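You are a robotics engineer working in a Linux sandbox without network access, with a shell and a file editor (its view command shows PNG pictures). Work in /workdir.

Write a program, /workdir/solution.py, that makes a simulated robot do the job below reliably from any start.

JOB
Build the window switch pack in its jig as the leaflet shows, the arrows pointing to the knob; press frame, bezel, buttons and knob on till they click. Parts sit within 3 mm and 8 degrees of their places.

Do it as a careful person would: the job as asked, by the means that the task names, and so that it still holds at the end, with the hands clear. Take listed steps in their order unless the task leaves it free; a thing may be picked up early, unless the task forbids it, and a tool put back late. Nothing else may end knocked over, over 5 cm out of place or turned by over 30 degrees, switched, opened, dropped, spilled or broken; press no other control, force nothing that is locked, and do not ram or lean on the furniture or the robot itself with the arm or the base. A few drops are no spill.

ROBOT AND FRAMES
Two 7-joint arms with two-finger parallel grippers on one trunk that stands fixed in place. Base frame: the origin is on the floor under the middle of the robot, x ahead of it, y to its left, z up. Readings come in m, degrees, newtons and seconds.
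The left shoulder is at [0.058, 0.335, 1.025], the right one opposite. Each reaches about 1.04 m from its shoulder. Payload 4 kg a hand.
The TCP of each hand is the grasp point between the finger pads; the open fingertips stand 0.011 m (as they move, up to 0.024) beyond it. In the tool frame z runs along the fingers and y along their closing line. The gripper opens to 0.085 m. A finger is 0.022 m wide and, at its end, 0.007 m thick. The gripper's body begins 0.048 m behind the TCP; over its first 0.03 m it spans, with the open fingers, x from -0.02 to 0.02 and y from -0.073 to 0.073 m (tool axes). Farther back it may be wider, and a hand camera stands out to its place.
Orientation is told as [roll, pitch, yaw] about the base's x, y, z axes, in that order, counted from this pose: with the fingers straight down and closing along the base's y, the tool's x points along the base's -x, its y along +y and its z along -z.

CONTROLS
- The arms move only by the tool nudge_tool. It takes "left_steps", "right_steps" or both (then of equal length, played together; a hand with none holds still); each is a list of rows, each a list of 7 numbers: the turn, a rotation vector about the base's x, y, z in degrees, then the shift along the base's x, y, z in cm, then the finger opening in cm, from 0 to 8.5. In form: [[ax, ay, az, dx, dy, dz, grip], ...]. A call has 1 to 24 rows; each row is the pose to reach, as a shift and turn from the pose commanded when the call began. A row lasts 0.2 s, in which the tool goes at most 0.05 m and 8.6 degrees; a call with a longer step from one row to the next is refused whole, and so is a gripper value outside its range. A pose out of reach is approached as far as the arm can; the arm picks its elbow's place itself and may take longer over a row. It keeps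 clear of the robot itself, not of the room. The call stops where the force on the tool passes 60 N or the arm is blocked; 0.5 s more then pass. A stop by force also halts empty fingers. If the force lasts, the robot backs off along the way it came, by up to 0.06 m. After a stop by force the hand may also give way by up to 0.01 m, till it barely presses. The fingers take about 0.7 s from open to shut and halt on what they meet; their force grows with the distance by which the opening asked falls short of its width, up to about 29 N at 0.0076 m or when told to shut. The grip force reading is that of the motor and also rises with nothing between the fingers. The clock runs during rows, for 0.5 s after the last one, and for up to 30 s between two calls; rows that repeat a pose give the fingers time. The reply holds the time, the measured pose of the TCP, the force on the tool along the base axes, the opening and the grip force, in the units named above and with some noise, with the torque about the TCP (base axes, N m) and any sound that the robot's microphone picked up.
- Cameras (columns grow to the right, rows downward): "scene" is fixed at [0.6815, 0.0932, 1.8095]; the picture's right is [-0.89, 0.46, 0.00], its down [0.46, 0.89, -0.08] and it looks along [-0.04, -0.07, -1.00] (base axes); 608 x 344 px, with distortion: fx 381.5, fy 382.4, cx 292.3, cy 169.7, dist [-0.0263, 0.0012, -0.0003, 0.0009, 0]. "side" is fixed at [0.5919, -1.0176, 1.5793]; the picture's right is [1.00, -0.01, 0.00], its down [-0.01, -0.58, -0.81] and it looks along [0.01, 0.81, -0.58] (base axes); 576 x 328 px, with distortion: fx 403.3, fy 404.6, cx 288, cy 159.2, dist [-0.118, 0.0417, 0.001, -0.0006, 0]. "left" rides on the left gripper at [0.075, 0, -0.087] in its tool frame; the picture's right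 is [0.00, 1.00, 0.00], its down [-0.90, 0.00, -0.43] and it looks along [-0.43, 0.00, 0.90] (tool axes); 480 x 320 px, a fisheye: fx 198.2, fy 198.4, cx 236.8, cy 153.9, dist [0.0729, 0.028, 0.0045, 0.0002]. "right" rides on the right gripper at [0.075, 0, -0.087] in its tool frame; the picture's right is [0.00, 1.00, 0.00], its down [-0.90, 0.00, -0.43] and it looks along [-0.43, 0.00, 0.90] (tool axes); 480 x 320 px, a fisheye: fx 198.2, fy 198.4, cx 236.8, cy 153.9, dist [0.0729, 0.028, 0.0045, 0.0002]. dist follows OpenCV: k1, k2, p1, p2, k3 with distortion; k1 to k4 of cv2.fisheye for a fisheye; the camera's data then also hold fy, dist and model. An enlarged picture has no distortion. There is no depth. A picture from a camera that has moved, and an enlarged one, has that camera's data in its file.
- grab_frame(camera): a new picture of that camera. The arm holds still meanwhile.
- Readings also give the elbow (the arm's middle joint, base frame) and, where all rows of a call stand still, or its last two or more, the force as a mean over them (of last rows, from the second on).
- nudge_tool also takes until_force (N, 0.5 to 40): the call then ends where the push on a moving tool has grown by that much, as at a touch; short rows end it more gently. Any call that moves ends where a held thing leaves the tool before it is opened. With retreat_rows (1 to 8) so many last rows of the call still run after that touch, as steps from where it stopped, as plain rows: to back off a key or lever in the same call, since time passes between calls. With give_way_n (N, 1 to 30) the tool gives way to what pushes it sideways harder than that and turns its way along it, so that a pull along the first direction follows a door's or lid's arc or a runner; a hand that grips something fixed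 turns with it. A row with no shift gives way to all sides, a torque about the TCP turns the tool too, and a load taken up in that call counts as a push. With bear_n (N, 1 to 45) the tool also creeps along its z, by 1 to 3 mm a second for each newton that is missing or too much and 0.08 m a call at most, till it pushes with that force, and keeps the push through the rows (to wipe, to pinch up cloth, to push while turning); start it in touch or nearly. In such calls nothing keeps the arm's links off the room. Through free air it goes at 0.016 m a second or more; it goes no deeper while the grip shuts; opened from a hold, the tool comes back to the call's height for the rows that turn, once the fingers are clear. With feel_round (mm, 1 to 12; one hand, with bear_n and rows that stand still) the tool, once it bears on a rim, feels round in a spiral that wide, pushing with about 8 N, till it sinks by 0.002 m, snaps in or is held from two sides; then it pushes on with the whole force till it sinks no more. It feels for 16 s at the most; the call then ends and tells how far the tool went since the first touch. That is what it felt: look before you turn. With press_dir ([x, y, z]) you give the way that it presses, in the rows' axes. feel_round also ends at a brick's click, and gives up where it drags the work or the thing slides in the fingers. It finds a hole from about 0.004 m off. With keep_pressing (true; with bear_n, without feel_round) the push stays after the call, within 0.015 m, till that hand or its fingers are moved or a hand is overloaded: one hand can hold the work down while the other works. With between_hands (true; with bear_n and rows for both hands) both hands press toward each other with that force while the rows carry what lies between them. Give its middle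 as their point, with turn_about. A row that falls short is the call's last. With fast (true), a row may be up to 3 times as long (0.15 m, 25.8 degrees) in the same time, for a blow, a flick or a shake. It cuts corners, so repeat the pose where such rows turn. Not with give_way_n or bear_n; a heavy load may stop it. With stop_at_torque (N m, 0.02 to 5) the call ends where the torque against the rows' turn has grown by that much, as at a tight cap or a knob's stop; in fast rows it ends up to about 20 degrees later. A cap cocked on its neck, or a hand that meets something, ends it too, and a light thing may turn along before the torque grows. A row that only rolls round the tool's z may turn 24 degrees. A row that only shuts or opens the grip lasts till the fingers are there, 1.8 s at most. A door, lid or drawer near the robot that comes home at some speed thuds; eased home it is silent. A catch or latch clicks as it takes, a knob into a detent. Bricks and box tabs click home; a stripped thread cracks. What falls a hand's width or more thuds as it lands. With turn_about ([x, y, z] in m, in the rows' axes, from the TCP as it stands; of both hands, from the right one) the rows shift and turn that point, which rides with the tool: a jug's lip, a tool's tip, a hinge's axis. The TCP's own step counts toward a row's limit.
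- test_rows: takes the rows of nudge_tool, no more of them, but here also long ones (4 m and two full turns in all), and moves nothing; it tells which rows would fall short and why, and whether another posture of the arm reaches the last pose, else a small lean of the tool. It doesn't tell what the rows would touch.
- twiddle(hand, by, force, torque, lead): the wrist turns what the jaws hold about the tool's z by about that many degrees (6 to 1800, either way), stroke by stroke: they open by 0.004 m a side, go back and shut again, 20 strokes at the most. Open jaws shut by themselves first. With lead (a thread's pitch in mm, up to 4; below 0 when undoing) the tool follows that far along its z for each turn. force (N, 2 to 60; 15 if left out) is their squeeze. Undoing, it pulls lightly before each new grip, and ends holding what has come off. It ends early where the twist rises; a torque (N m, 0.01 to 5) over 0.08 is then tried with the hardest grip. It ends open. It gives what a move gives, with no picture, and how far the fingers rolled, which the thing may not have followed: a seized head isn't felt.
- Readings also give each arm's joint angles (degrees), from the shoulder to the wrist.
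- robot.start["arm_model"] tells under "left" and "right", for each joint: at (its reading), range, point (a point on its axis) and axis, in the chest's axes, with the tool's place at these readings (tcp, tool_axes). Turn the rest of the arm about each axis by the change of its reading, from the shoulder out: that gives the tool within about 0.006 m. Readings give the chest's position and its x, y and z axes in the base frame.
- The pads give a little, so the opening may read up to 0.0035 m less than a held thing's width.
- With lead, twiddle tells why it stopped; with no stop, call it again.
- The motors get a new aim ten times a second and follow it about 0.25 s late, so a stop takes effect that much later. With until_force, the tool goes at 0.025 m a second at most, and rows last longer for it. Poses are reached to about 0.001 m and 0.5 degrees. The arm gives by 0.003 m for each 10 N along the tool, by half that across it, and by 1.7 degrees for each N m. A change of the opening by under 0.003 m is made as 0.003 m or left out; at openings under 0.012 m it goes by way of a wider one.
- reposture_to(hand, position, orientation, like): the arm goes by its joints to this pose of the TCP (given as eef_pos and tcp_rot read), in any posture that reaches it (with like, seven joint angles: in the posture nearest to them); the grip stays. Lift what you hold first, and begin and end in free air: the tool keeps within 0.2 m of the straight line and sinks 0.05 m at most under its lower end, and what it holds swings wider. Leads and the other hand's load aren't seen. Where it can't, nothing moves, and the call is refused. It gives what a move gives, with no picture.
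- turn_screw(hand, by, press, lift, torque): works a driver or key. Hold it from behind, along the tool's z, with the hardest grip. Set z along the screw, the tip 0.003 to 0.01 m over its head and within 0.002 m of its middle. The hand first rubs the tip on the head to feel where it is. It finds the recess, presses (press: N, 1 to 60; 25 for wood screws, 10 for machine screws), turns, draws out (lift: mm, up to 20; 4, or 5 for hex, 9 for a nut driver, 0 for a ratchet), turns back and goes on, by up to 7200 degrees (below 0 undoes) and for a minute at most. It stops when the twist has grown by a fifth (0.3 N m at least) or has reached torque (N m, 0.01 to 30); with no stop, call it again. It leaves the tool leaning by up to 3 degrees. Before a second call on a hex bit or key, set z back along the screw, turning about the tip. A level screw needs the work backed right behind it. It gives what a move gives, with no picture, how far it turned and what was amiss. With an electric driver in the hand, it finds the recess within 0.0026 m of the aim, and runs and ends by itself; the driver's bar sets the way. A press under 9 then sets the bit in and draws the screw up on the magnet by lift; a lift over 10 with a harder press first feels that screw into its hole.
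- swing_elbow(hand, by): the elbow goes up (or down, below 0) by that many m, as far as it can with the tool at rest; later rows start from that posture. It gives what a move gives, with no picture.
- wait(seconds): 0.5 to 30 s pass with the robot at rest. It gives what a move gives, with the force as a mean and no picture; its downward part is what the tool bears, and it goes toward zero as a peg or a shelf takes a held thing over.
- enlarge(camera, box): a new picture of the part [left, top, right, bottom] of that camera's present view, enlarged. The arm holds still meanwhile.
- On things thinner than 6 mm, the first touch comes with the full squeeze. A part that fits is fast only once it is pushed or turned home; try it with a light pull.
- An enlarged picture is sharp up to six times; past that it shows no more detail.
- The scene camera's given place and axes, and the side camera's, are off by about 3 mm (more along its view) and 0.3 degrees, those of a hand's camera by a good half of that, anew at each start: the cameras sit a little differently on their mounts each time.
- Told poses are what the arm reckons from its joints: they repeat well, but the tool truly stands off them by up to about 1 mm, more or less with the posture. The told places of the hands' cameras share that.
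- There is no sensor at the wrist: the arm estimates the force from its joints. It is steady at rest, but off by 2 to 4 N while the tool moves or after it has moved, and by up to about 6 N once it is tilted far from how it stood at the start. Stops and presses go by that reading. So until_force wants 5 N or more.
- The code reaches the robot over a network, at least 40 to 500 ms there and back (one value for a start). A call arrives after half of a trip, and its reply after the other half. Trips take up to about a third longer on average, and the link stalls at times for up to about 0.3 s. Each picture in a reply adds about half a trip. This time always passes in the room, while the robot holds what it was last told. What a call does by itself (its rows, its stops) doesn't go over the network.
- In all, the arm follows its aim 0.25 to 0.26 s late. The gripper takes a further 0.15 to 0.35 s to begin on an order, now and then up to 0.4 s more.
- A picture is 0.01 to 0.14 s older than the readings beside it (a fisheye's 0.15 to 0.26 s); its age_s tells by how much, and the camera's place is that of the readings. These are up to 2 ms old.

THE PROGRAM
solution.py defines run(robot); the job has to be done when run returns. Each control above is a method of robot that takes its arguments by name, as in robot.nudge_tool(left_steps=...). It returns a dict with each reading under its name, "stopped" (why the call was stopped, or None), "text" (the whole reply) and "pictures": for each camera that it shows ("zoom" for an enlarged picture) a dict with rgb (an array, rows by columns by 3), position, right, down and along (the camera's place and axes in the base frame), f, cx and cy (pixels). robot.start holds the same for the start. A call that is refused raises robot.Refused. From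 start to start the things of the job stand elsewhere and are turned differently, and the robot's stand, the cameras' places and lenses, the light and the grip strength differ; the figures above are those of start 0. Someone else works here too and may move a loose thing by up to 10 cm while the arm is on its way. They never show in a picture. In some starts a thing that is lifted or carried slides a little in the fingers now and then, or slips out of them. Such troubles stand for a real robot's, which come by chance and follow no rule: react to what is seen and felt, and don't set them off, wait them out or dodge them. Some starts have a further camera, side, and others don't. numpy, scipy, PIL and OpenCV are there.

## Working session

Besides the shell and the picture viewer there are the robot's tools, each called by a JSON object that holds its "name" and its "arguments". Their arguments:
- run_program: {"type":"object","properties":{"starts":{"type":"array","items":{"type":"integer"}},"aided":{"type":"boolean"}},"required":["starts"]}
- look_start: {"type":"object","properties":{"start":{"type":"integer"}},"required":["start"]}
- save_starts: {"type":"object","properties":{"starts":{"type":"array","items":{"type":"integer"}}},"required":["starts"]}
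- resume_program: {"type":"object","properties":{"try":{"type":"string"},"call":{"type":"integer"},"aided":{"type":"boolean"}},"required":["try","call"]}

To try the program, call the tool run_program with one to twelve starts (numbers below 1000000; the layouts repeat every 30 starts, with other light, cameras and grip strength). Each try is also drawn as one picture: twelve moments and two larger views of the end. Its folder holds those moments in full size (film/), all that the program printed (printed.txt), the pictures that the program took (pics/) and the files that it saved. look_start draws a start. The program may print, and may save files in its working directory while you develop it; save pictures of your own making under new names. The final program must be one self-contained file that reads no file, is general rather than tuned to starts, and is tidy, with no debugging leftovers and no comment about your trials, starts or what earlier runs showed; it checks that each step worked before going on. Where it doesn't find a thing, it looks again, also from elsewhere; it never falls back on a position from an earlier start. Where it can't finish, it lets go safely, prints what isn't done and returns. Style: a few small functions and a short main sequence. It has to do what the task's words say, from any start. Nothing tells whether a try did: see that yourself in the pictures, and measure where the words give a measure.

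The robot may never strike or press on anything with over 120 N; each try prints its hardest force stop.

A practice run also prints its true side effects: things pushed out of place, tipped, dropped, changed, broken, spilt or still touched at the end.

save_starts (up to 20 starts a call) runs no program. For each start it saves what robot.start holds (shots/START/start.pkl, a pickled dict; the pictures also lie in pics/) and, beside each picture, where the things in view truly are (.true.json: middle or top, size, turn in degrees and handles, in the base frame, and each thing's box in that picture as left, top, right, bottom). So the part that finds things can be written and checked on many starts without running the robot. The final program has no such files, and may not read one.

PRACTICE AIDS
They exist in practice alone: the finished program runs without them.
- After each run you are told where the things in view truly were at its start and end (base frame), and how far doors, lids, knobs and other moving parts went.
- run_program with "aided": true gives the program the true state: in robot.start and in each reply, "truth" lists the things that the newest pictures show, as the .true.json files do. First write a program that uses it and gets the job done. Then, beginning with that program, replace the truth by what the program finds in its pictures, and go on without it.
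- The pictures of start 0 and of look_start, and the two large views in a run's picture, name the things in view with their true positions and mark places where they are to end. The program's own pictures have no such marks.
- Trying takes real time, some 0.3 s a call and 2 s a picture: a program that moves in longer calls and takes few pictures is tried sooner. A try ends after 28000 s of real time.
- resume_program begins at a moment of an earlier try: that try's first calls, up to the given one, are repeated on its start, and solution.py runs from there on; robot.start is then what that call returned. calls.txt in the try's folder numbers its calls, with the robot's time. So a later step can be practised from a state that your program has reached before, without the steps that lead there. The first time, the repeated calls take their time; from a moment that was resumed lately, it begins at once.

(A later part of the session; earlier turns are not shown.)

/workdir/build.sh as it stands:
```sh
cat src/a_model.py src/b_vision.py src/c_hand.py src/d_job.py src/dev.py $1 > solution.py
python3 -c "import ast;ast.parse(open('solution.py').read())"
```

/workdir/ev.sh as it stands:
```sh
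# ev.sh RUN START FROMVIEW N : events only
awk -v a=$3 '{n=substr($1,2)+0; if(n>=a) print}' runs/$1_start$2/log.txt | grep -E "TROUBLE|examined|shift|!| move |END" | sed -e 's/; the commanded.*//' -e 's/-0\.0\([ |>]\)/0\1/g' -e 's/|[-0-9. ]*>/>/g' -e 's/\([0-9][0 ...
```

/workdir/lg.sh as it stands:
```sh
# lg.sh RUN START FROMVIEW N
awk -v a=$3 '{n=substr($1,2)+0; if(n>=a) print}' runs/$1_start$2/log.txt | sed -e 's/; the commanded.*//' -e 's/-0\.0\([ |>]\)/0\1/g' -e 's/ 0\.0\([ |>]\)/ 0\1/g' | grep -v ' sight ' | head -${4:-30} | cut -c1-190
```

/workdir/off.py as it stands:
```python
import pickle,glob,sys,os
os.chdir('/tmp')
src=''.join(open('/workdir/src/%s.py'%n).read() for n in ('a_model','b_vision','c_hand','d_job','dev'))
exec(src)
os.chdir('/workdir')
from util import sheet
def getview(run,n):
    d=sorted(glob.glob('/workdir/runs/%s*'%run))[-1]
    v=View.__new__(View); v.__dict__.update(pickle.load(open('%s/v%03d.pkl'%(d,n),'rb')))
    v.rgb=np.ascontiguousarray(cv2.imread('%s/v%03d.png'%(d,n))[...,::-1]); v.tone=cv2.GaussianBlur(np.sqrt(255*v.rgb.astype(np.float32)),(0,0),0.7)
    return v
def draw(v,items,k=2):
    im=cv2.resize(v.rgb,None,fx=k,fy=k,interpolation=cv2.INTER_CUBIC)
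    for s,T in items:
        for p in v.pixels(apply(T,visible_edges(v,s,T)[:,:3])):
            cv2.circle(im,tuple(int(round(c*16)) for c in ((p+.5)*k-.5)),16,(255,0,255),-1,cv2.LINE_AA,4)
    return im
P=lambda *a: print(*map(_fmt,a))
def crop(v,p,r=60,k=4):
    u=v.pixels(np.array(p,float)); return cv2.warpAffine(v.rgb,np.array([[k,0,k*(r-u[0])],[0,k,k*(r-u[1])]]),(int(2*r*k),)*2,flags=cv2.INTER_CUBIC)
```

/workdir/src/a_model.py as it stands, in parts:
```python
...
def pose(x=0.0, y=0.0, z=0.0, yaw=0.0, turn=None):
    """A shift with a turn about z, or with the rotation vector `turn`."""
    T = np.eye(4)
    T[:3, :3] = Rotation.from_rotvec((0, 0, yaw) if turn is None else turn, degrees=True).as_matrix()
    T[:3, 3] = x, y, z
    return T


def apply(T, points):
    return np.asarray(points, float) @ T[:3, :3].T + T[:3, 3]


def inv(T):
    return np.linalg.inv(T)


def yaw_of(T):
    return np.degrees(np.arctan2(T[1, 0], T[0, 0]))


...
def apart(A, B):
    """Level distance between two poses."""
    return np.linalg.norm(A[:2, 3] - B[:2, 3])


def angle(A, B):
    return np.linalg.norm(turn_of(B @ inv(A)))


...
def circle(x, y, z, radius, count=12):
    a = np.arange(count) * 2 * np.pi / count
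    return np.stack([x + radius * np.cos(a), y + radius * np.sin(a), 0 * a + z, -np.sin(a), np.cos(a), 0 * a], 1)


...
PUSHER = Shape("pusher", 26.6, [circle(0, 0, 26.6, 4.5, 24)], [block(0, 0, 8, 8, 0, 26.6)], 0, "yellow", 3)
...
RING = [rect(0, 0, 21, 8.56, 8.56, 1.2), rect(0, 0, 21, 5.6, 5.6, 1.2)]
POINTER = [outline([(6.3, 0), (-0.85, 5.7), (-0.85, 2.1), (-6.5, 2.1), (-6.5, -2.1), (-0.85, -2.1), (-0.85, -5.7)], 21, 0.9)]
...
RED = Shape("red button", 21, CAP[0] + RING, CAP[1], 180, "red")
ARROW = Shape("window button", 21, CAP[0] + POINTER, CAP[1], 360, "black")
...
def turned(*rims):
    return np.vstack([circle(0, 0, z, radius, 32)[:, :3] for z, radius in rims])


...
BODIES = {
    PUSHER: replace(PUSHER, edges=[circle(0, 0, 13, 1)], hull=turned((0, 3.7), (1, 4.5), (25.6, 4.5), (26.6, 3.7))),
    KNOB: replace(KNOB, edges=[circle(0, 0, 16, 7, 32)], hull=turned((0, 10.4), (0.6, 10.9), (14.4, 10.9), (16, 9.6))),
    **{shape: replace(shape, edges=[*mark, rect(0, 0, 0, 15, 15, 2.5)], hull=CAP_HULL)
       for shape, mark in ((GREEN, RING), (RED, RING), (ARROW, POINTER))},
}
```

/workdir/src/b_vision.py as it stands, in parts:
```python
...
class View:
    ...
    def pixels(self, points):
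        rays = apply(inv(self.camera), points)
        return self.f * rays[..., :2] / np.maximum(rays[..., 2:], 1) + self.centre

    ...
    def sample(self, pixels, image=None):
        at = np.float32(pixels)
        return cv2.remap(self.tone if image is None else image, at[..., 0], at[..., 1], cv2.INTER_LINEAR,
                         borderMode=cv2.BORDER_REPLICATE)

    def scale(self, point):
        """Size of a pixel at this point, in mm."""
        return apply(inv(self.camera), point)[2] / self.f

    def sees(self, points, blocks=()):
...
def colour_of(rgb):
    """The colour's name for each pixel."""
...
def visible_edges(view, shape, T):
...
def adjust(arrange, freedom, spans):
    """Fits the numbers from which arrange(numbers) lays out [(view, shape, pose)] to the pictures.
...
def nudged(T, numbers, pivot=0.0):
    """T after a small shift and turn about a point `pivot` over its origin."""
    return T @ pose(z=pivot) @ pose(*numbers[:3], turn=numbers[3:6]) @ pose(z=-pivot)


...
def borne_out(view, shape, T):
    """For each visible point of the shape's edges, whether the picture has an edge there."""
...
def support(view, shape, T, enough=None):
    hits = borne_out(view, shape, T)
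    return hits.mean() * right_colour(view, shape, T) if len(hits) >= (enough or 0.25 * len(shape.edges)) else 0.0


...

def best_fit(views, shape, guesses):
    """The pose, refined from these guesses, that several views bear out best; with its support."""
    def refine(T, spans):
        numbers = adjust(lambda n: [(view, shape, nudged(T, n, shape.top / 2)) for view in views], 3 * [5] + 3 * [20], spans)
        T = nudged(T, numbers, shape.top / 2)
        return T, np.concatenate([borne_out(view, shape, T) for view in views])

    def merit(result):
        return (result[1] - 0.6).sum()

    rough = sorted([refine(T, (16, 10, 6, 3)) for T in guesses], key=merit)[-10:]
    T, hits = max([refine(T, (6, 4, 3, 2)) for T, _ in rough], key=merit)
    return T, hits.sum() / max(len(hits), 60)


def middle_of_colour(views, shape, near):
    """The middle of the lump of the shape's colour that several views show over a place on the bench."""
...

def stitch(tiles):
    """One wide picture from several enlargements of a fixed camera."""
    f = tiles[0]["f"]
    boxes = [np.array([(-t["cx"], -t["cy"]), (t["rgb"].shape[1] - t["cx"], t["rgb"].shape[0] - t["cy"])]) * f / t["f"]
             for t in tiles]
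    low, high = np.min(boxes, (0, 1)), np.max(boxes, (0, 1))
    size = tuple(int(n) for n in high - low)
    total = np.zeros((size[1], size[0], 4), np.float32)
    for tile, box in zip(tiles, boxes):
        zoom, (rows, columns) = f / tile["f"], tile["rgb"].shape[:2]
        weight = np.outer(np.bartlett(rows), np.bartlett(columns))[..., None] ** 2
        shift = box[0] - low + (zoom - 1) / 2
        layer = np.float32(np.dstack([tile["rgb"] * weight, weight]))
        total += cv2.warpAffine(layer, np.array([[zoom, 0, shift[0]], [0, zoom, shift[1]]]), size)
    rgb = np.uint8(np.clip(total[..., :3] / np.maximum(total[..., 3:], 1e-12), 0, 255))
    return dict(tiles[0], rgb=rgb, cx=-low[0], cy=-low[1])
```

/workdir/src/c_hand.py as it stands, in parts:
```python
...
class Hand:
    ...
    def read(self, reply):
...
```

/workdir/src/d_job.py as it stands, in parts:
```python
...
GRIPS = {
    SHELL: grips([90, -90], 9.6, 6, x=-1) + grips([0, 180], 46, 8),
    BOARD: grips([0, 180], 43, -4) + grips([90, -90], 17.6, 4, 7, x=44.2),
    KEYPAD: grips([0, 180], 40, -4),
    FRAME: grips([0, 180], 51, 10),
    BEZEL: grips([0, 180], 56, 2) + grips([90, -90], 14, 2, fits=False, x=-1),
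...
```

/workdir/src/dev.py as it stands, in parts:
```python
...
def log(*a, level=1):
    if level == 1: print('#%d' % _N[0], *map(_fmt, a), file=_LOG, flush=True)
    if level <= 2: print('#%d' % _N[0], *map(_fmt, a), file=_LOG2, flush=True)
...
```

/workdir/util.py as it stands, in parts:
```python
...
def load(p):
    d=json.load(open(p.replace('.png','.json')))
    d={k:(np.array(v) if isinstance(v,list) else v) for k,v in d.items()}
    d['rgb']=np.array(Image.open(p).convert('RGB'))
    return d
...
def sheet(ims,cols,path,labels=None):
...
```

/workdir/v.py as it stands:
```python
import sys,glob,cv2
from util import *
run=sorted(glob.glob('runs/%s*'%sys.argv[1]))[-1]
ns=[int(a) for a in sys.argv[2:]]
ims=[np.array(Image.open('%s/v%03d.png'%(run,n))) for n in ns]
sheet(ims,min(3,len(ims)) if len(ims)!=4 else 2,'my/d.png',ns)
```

View /workdir/my/a.png

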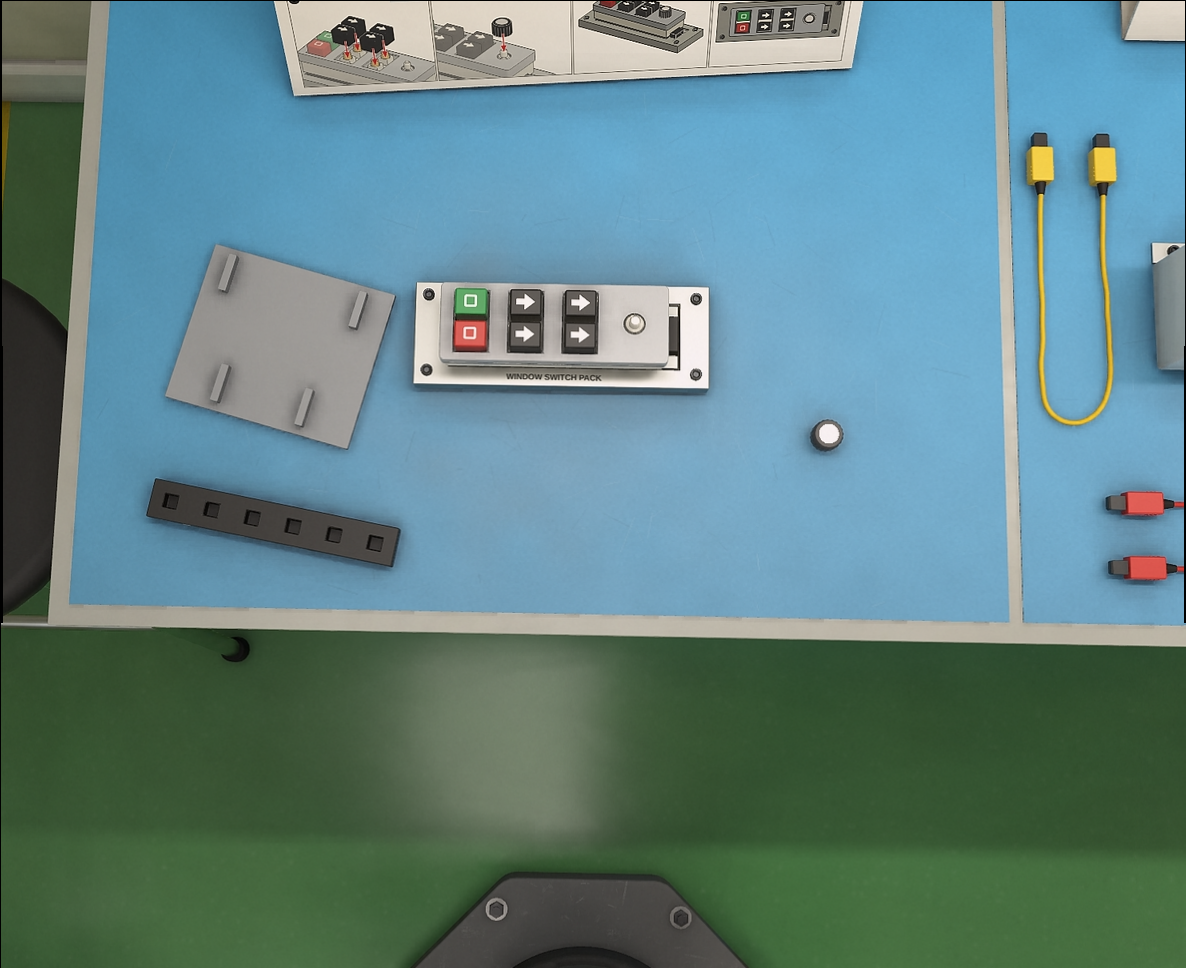

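View /workdir/my/d.png

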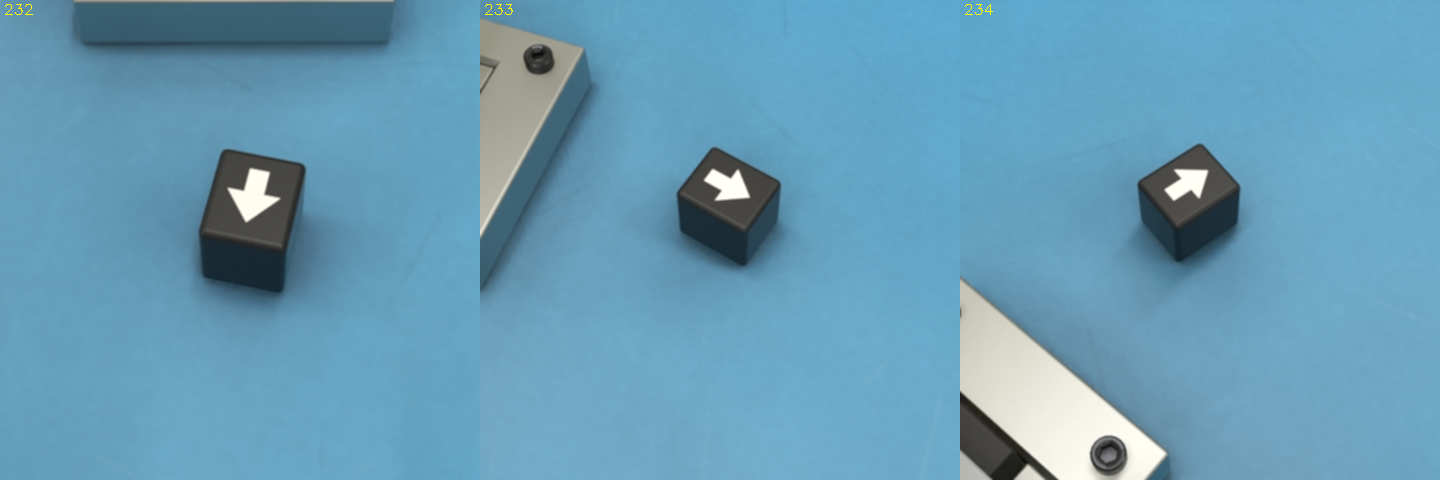

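```bash
cd /workdir && nproc; grep -E "TROUBLE| == " runs/021_start104/log.txt | awk '{ if ($2=="==") step=$3; else print step, $0}' | cut -c1-70 | awk '{$3="";print}' | head -50; python3 - <<'E'
import json,glob,collections
d=collections.defaultdict(list)
for s in range(30):
    seen={}
    for f in glob.glob('shots/%d/pics/*.true.json'%s):
        for t in json.load(open(f))['things']: seen[t['name']]=t
    for n,t in seen.items(): d[n].append(t)
import numpy as np
for n,L in d.items():
    c=np.array([t.get('centre',t.get('top')) for t in L])*1e3
    print(n,len(L),c.min(0).round(),c.max(0).round(),L[0].get('size'))
E
```

```text
2
4 #34  a part slipped out of the left hand
5 #46  DROPPED ON PURPOSE pusher
6 #62  the pusher doesn't sit in the hand as it should
6 #72  the pusher doesn't sit in the hand as it should
6 #85  the pusher is no longer where it was
6 #94  the pusher is no longer where it was
7 #109  DROPPED ON PURPOSE pusher
8 #128  the pusher doesn't sit in the hand as it should
9 #142  the jaws don't hold the pusher
9 #149  DROPPED ON PURPOSE pusher
9 #158  the pusher doesn't sit in the hand as it should
10 #173  a part slipped out of the right hand
11 #187  DROPPED ON PURPOSE green button
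11 #196  a part slipped out of the right hand
12 #225  DROPPED ON PURPOSE red button
12 #231  the jaws don't hold the red button
14 #257  DROPPED ON PURPOSE window button
16 #292  the window button can't be fetched
16 #304  a part slipped out of the left hand
16 #327  the window button can't be fetched
16 #347  the window button can't be fetched
16 #367  the window button can't be fetched
16 #373  the jaws don't hold the window button
16 #379  a part slipped out of the right hand
16 #394  a part slipped out of the left hand
black base shell 30 [804. 135. 734.] [865. 301. 734.] [0.164, 0.046, 0.028]
green circuit board 30 [722. 222. 740.] [755. 303. 740.] [0.144, 0.043, 0.013]
grey keypad 30 [642. 220. 737.] [676. 298. 737.] [0.096, 0.04, 0.006]
yellow pusher 30 [541.  75. 736.] [616. 212. 736.] [0.009, 0.009, 0.027]
white guide frame 30 [ 674. -223.  741.] [ 714. -147.  741.] [0.155, 0.051, 0.042]
silver bezel 30 [ 779. -198.  726.] [869. -83. 726.] [0.16, 0.056, 0.013]
red lock button 30 [ 536. -188.  730.] [734. -17. 730.] [0.022, 0.019, 0.021]
green unlock button 30 [ 529. -258.  730.] [724. -80. 730.] [0.022, 0.019, 0.021]
black window button 30 [ 547. -121.  730.] [715. 113. 730.] [0.022, 0.019, 0.021]
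round mirror knob 1 [ 593. -260.  728.] [ 593. -260.  728.] [0.022, 0.022, 0.016]
```

View /workdir/runs/020_start26/pics/000_side.png

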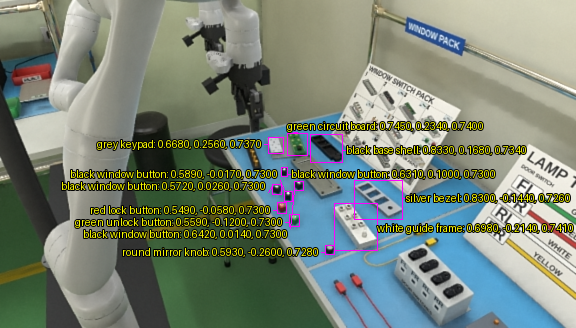

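```bash
cd /workdir && sh lg.sh 021 104 57 48 | grep -v reposture | cut -c1-150; python3 v.py 021_start104 60 61 62 71 72 85
```

```text
#57 locate pusher left [[<0.3 0.5 -0.2|0.0 0 0> 1.00]]
#57 put <0.2 0.6 0.2|0.1 0.1 0> [-0.50 1.10 1.60] True
#59 locate pusher left [[<0.0 0.2 -0.4|0.0 0 0> 1.00]]
#59 == 6 pusher
#61 locate pusher left [[<1.5 -1.7 0|0 0 0> 1.00]]
#61 down <541.9 192.5 766.6|175.7 0 39.0> 25.00 [0.60 0.31 0.39] 381.57 [-0.30 -0.30 0.30]
#61 grip 9 9.10 39.70
#62 locate pusher left [[<-1.6 -11.9 0.1|0 0 0> 0.88] [<-1.3 -0.1 -0.2|0.0 0 0.0> 0.79]]
#62 TROUBLE the pusher doesn't sit in the hand as it should
#62 == 6 pusher
#62 set down <541.9 192.5 766.6|175.7 0 39.0> 25.00 [0.30 -0.69 0.29] [-0.90 0.50 -0.30] 8.80
#64 locate pusher left []
#67 examined pusher 2 <616.5 255.5 719.5|0.0 0 0.0> <587.9 246.4 734.1|-99.5 21.3 -106.2> [0.82 -0.56 0.12] 0.53
#69 examined pusher 2 <588.0 251.0 719.5|0.0 0 0.0> <585.6 255.6 727.0|87.1 -48.3 69.5> [0.96 0.27 -0.02] 0.74
#71 locate pusher left [[<2.0 -1.5 0|0 0 0> 1.00]]
#71 down <541.1 162.1 766.6|175.7 0 39.0> 25.00 [0.31 -0.42 -0.41] 393.19 [-1.10 -0.30 -0.50]
#71 grip 9 8.80 40.20
#72 locate pusher left [[<-0.7 -11.5 0.1|0 0 0> 0.94] [<0 0.1 0.1|0 0 0> 0.89]]
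#72 TROUBLE the pusher doesn't sit in the hand as it should
#72 == 6 pusher
#72 set down <541.1 162.1 766.6|175.7 0 39.0> 25.00 [-0.59 0.28 -0.31] [-1.20 0.70 1.20] 8.80
#74 locate pusher left []
#77 examined pusher 2 <616.5 255.5 719.5|0.0 0 0.0> <614.0 251.5 737.0|-86.0 -72.7 87.8> [-0.36 -0.93 -0.12] 0.51
#79 examined pusher 2 <589.5 246.5 719.5|0.0 0 0.0> <592.9 246.2 748.6|-91.1 -151.5 19.5> [-0.08 -0.21 -0.98] 0.63
#81 locate pusher left [[<-1.4 7.6 0|0.0 0 0> 0.71]]
#83 locate pusher left [[<-5.4 -4.6 0|0.0 0 0> 0.62]]
#85 locate pusher left []
#85 TROUBLE the pusher is no longer where it was
#85 == 6 pusher
#87 locate pusher left []
#90 examined pusher 2 <616.5 255.5 719.5|0.0 0 0.0> <595.7 248.8 750.9|63.2 -153.4 2.9> [0.24 0.06 -0.97] 0.56
#92 examined pusher 2 <589.5 246.5 719.5|0.0 0 0.0> <588.1 245.3 722.5|8.2 8.7 96.1> [0.00 0.18 0.98] 0.62
#94 locate pusher left []
#94 TROUBLE the pusher is no longer where it was
#94 == 6 pusher
#96 locate pusher left []
#99 examined pusher 2 <616.5 255.5 719.5|0.0 0 0.0> <595.5 243.9 757.6|-166.7 -45.1 8.6> [-0.06 -0.14 -0.99] 0.42
#101 examined pusher 2 <589.5 246.5 719.5|0.0 0 0.0> <592.7 246.5 749.3|161.5 73.6 -17.6> [-0.19 -0.06 -0.98] 0.58
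#102 ! short left <483.8 91.6 845.0|-129.1 -60.2 -67.2> <518.9 181.3 844.7|146.6 -33.6 75.2> 50.00 55.00 [-36.60 89.70 -85.70 144.80 -32.30 -82.10 92.
```

View /workdir/my/d.png

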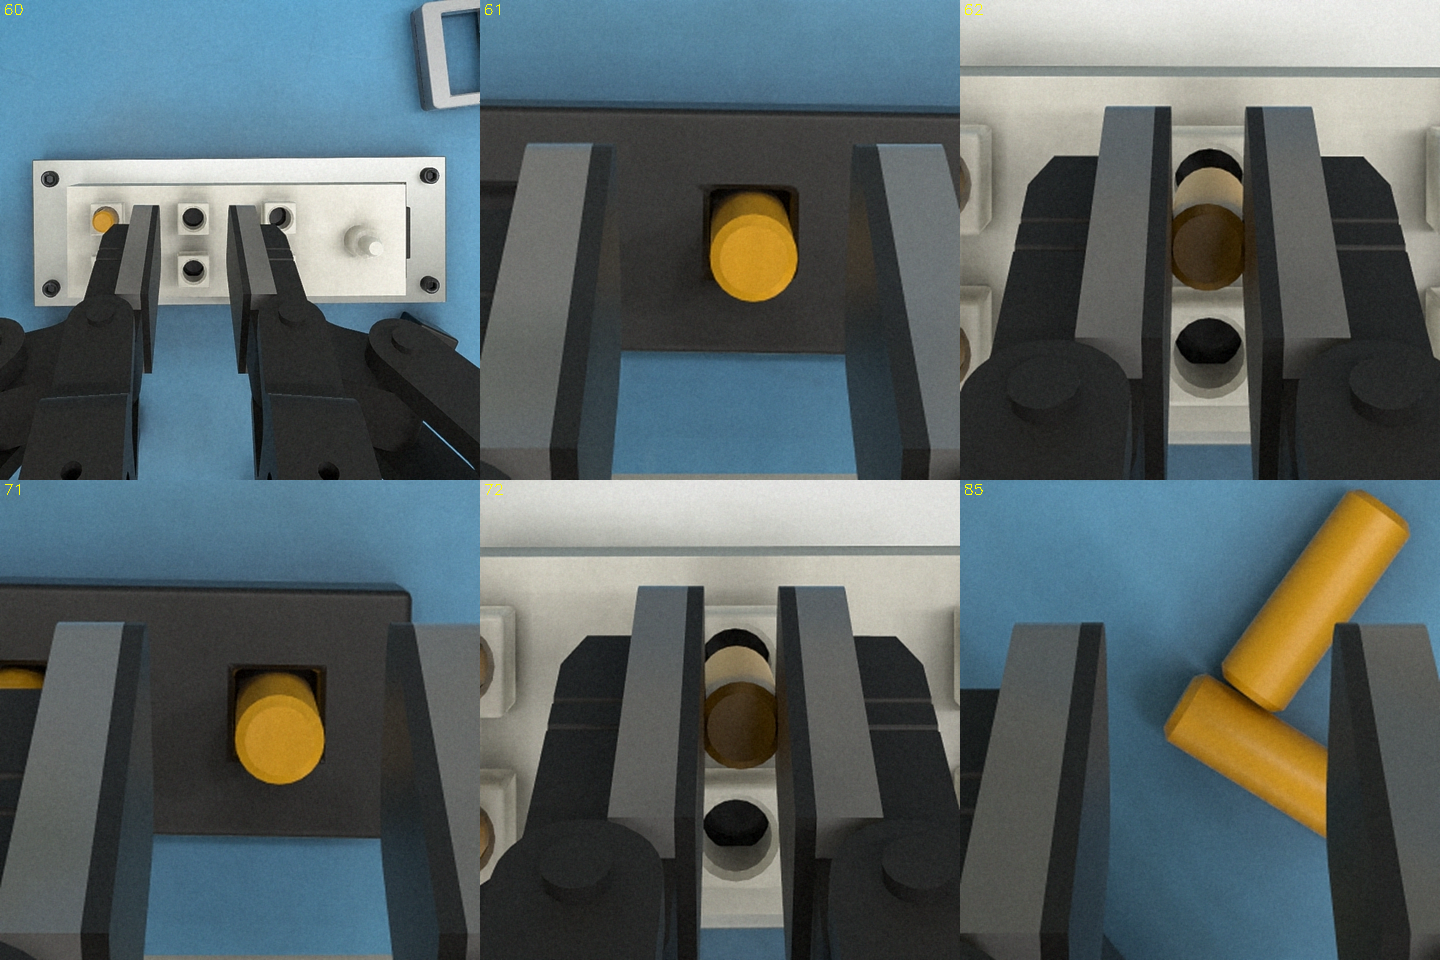

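```bash
cd /workdir
cat > ds.py <<'E'
# dataset of examine calls from the logs
import re
SH={s.name:s for s in GRIPS}
def parse(t):
    a=[float(x) for x in re.split('[ |]+',t.strip())]; return pose(*a[:3],turn=a[3:])
def dataset(*runs):
    D=[]
    for r in runs:
        for d in sorted(glob.glob('/workdir/runs/%s*'%r)):
            if not os.path.exists(d+'/log.txt'): continue
            for l in open(d+'/log.txt'):
                m=re.match(r'#(\d+) examined ([a-z ]+) (\d) <(.*?)> <(.*?)> \[.*\] ([\d.]+)',l)
                if m:
                    n,k=int(m[1]),int(m[3])
                    D.append(dict(run=os.path.basename(d),n=n,k=k,shape=SH[m[2]],rough=parse(m[4]),T=parse(m[5]),share=float(m[6])))
    return D
def views_of(e): return [getview(e['run'],j) for j in range(e['n']-e['k']+1,e['n']+1)]
def overlay(e,T,r=55,k=2):
    out=[]
    for v in views_of(e):
        c=apply(e['rough'],(0,0,10)) if T is None else apply(T,(0,0,e['shape'].top/2))
        u=v.pixels(c); im=crop(v,c,r,k)
        if T is not None:
            for p in v.pixels(apply(T,visible_edges(v,BODIES.get(e['shape'],e['shape']),T)[:,:3])):
                cv2.circle(im,tuple(int(round(x*16)) for x in (p-u+r)*k),10,(255,0,255),-1,cv2.LINE_AA,4)
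        out.append(im)
    return out
E
python3 - <<'E'
exec(open('/workdir/off.py').read()); exec(open('/workdir/ds.py').read())
import collections,time
D=dataset('019','021')
print(len(D),collections.Counter((e['shape'].name,e['share']>=.6) for e in D))
e=[e for e in D if e['run']=='021_start103' and e['n']==234][0]
V=views_of(e); t=time.time(); m=middle_of_colour(V,e['shape'],e['rough'][:3,3]); print(m,time.time()-t,[v.scale(m) for v in V])
E
```

```text
280 Counter({('pusher', True): 69, ('window button', False): 63, ('window button', True): 49, ('pusher', False): 31, ('knob', False): 19, ('green button', True): 13, ('red button', True): 12, ('bezel', True): 8, ('circuit board', True): 7, ('knob', True): 3, ('bezel', False): 2, ('shell', True): 2, ('keypad', True): 1, ('guide frame', True): 1})
[ 717.04639175 -121.43298969  726.45876289] 0.023730993270874023 [np.float64(0.2169291357730569), np.float64(0.27118674726849096), np.float64(0.27501791311584417)]
```

```bash
cd /workdir && python3 - <<'E'
p='src/b_vision.py'; s=open(p).read()
a=s.index('def best_fit('); b=s.index('def stitch(')
s=s[:a]+'''def best_fits(views, shape, guesses, spans):
    """The poses refined from these guesses in several views, best first, each with its support."""
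    results = []
    for T in guesses:
        numbers = adjust(lambda n: [(view, shape, nudged(T, n, shape.top / 2)) for view in views], 3 * [8] + 3 * [20], spans)
        T = nudged(T, numbers, shape.top / 2)
        results.append((T, np.concatenate([borne_out(view, shape, T) for view in views])))
    results.sort(key=lambda result: -(result[1] - 0.6).sum())
    return [(T, hits.sum() / max(len(hits), 60)) for T, hits in results]


def patches(rgb, colour):
    """Where a picture has this colour, along with the white marks that lie on it."""
    names = colour_of(rgb)
    return ndimage.binary_fill_holes(names == colour) & ((names == colour) | (names == "pale"))


def silhouette(view, colour):
    """The same view with nothing in it but the patches of one colour."""
    plain = copy(view)
    plain.tone = cv2.GaussianBlur(np.dstack(3 * [np.float32(patches(view.rgb, colour))]) * 100, (0, 0), 1.5)
    return plain


def middle_of(silhouettes, shape, near):
    """The middle of the lump that several silhouettes show over a place on the bench."""
    grid = near + np.moveaxis(np.mgrid[-24:25:3, -24:25:3, -6:84:3], 0, -1)
    points = grid.reshape(-1, 3)
    votes = np.mean([np.where(view.sees(points), view.sample(view.pixels(points)[None])[0, :, 0] / 100, 0.4)
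                     for view in silhouettes], 0)
    density = ndimage.gaussian_filter(votes.reshape(grid.shape[:3]) ** 3, shape.size / 7, mode="constant")
    lumps = ndimage.label(density > 0.75 * density.max())[0]
    return grid[lumps == lumps.flat[density.argmax()]].mean(0)


def attitude(views, shape, near):
    """The pose and support of a small part that lies anyhow: first by its silhouette, then by its marks."""
    body, plain = BODIES[shape], [silhouette(view, shape.colour) for view in views]
    middle, centre = middle_of(plain, shape, near), pose(z=shape.top / 2)
    turns = [(0, yaw) for yaw in range(0, 90, 15)] if shape.repeat else [(0, 0), *product([90], range(0, 180, 20))]
    guesses = [pose(*middle, yaw) @ pose(turn=(0, tilt, 0)) @ inv(centre) for tilt, yaw in turns]
    bare = replace(body, edges=[circle(0, 0, shape.top / 2, 1, 1)])
    lumps = [T for T, _ in best_fits(plain, bare, guesses, (30, 20, 10, 5))[:2]]
    lumps = lumps[:1] if apart(*lumps) < 1.5 and angle(*lumps) < 5 else lumps
    sides = Rotation.create_group("O").as_rotvec(degrees=True) if shape.repeat else [(0, 0, 0), (180, 0, 0)]
    guesses = [T @ centre @ pose(turn=side) @ inv(centre) for T in lumps for side in sides]
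    return best_fits(views, body, [T for T, _ in best_fits(views, body, guesses, (6, 4))[:4]], (4, 3, 2))[0]


'''+s[b:]
open(p,'w').write(s)
p='src/a_model.py'; s=open(p).read()
s=s.replace("import re\n","import re\nfrom copy import copy\n")
s=s.replace("circle(0, 0, z, radius, 32)[:, :3] for z, radius in rims","circle(0, 0, z, radius, 24)[:, :3] for z, radius in rims")
open(p,'w').write(s)
E
cat > t5.py <<'E'
exec(open('/workdir/off.py').read()); exec(open('/workdir/ds.py').read())
import time
D=[e for e in dataset('019','021') if e['shape'].small and e['k']>1]
part=int(sys.argv[1]); R={}
t=time.time()
for i,e in enumerate(D):
    if i%2!=part: continue
    T,s=attitude(views_of(e),e['shape'],e['rough'][:3,3]); R[i]=(T,s)
print(len(R),time.time()-t)
pickle.dump(R,open('/tmp/R%d.pkl'%part,'wb'))
E
(OMP_NUM_THREADS=1 python3 t5.py 0 & OMP_NUM_THREADS=1 python3 t5.py 1; wait)
```

```text
127 83.76974081993103
128 87.28793525695801
```

```bash
cd /workdir && cat > t6.py <<'E'
exec(open('/workdir/off.py').read()); exec(open('/workdir/ds.py').read())
D=[e for e in dataset('019','021') if e['shape'].small and e['k']>1]
R={**pickle.load(open('/tmp/R0.pkl','rb')),**pickle.load(open('/tmp/R1.pkl','rb'))}
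def same(sh,A,B):
    c=lambda T:apply(T,(0,0,sh.top/2))
    d=A[:3,2]@B[:3,2]
    return np.linalg.norm(c(A)-c(B))<2 and (abs(d) if sh is PUSHER else d)>0.98 and (not sh.repeat or (abs(A[:3,0]@B[:3,0]) if sh.repeat==180 else A[:3,0]@B[:3,0])>0.97)
def show(ids,name='my/d.png',cols=8):
    ims,lab=[],[]
    for i in ids:
        o=overlay(D[i],R[i][0]); ims+=o[:1]+o[-1:]; lab+=['%d %.2f'%(i,R[i][1]),'old %.2f'%D[i]['share']]
    sheet(ims,cols,name,lab)
if __name__=='__main__':
    for i,e in enumerate(D):
        e['same']=same(e['shape'],e['T'],R[i][0])
    print('same',sorted(round(R[i][1],2) for i,e in enumerate(D) if e['same']))
    print('diff, new>=.6',[(i,round(R[i][1],2),e['share']) for i,e in enumerate(D) if not e['same'] and R[i][1]>=.6])
    print('diff, old>=.6',[(i,round(R[i][1],2),e['share']) for i,e in enumerate(D) if not e['same'] and R[i][1]<.6 and e['share']>=.6])
    print('rest',sorted(round(R[i][1],2) for i,e in enumerate(D) if not e['same'] and R[i][1]<.6 and e['share']<.6))
    if len(sys.argv)>1: show([int(a) for a in sys.argv[1:]])
E
python3 t6.py | sed 's/np.float64(\([0-9.]*\))/\1/g; s/0\././g'
```

```text
same [.34, .43, .45, .47, .5, .61, .64, .64, .69, .69, .69, .71, .71, .71, .72, .72, .73, .74, .74, .74, .74, .74, .74, .74, .75, .75, .75, .76, .76, .76, .76, .76, .77, .77, .77, .77, .78, .78, .79, .79, .8, .81, .81, .81, .82, .82, .82, .82, .83, .84, .84, .84, .85, .86, .86, .87, .89, .89, .91, .94, .95, .95, .96, .97, .97, .97, .97, .97, .98, .98, .98, .98, .98, .98, .98, .98, .99, .99, .99, .99, .99, .99, .99, .99, .99, .99, .99, .99, 1.0, 1.0, 1.0, 1.0, 1.0]
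diff, new>=.6 [(1, .73, .6), (9, .72, .54), (17, .67, .57), (19, .82, .54), (21, .8, .56), (23, .8, .58), (25, .75, .6), (27, .73, .53), (29, .8, .53), (34, .65, .98), (42, .96, .82), (43, .93, .56), (45, .92, .49), (48, .97, .67), (50, .99, .7), (51, .94, .71), (54, .73, .77), (55, .78, .67), (57, .76, 1.0), (58, .8, .85), (91, .79, .76), (100, .62, .43), (115, .68, .33), (116, .72, .64), (130, .73, .54), (135, .65, .47), (158, .93, .55), (160, .86, .53), (162, .94, .51), (163, .99, .63), (164, .93, .56), (165, .99, .62), (166, .81, .42), (167, .99, .58), (170, .98, .98), (176, .66, .7), (177, .79, .9), (178, .66, .72), (180, .69, .7), (182, .67, .7), (186, .71, .74), (187, .67, .69), (189, .77, .77), (190, .67, .68), (191, .75, .74), (192, .82, .67), (193, .73, .76), (194, .69, .68), (196, .73, .73), (198, .66, .74), (199, .71, .72), (200, .75, .82), (201, .75, .79), (203, .75, .81), (206, .64, .65), (207, .74, .78), (208, .71, .68), (210, .75, .7), (211, .69, .78), (214, .79, .7), (215, .68, .75), (216, .69, .74), (217, .77, .73), (218, .8, .82), (219, .72, .78), (220, .72, .76), (221, .74, .71), (231, .65, .66), (233, .94, .97), (234, .77, .82)]
diff, old>=.6 [(81, .6, .8), (110, .44, .6), (121, .47, .69), (126, .5, .67), (240, .49, .61)]
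rest [.09, .15, .15, .16, .17, .18, .19, .19, .19, .21, .22, .23, .24, .24, .24, .25, .25, .25, .26, .29, .3, .3, .31, .32, .33, .35, .35, .35, .36, .36, .36, .36, .36, .37, .37, .37, .38, .38, .38, .39, .39, .4, .4, .41, .42, .42, .42, .42, .43, .43, .43, .43, .44, .44, .44, .44, .44, .44, .44, .44, .44, .44, .45, .45, .45, .46, .46, .47, .47, .47, .48, .48, .48, .48, .48, .48, .48, .49, .5, .51, .52, .54, .55, .57, .57, .59, .6]
```

```bash
cd /workdir && python3 t6.py 1 9 34 42 54 57 81 91 100 115 116 130 135 176 177 178 186 190 198 206 211 231 234 110 >/dev/null
```

```text
(no output)
```

View /workdir/my/d.png

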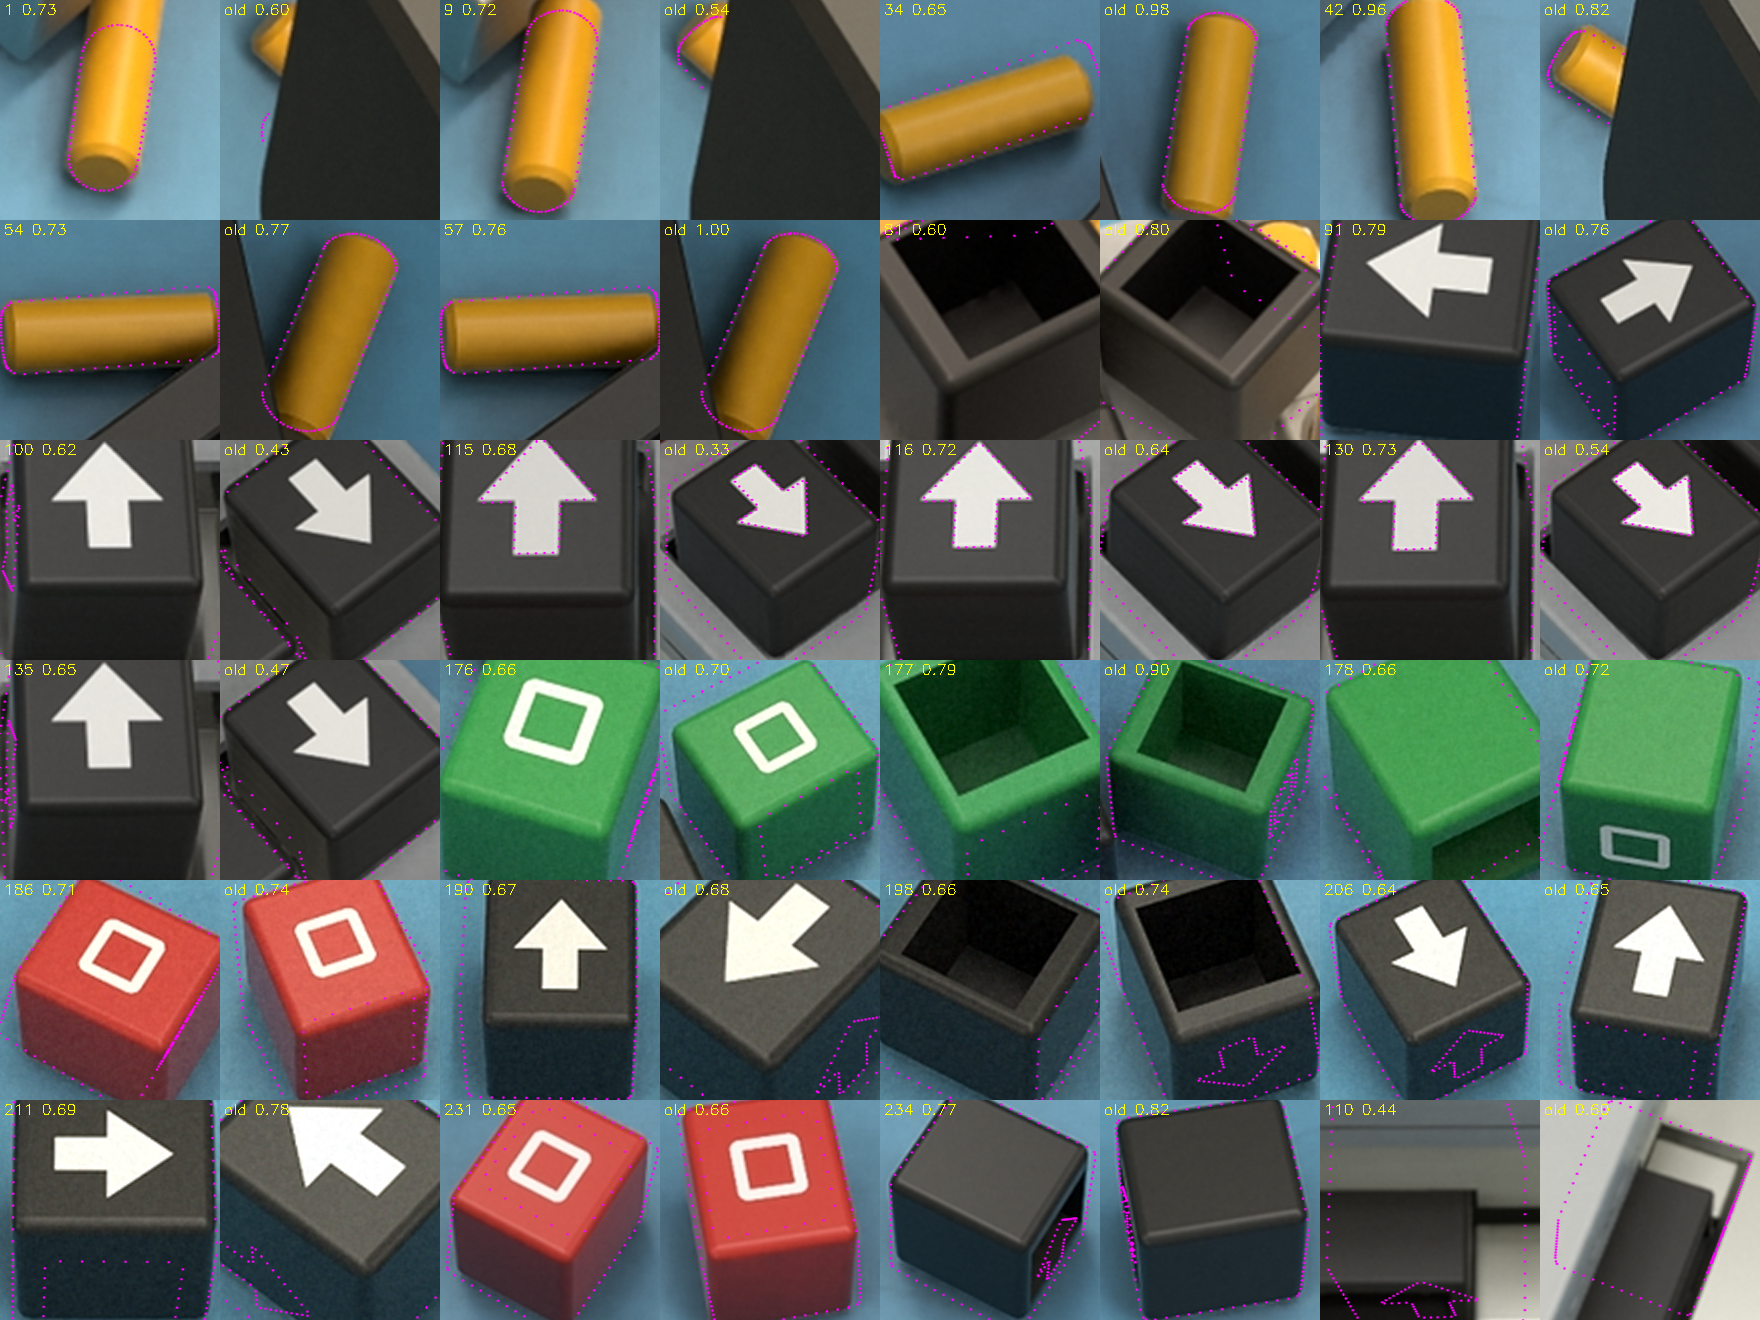

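```bash
cd /workdir && python3 - <<'E'
exec(open('/workdir/off.py').read()); exec(open('/workdir/ds.py').read())
D=[e for e in dataset('019','021') if e['shape'].small and e['k']>1]
e=[e for e in D if e['run']=='021_start103' and e['n']==234][0]
V=views_of(e)
T0=pose(719,-123,720,-103)
mark=replace(ARROW,edges=POINTER)
T,s=best_fits(V,mark,[T0@pose(x,y) for x in (-1,0,1) for y in (-1,0,1)],(8,5,3,2))[0]; P(T,s)
ims=overlay(e,T,75,3)
e=D[186]; V=views_of(e); P(e['run'],e['n'],e['T'])
mark=replace(RED,edges=RING)
T,s=best_fits(V,mark,[pose(*e['rough'][:2,3],720,yaw_of(e['rough']))@pose(x,y) for x in (-2,0,2) for y in (-2,0,2)],(8,5,3,2))[0]; P(T,s)
ims+=overlay(e,T,75,3)
sheet(ims,3,'my/d.png')
E
```

```text
<723.3 -118.5 720.0|13.7 1.1 -103.1> 0.56
021_start104 243 <599.3 -100.2 719.3|-0.7 -3.8 149.7>
<599.6 -99.6 719.4|0.7 0.1 -30.1> 0.80
```

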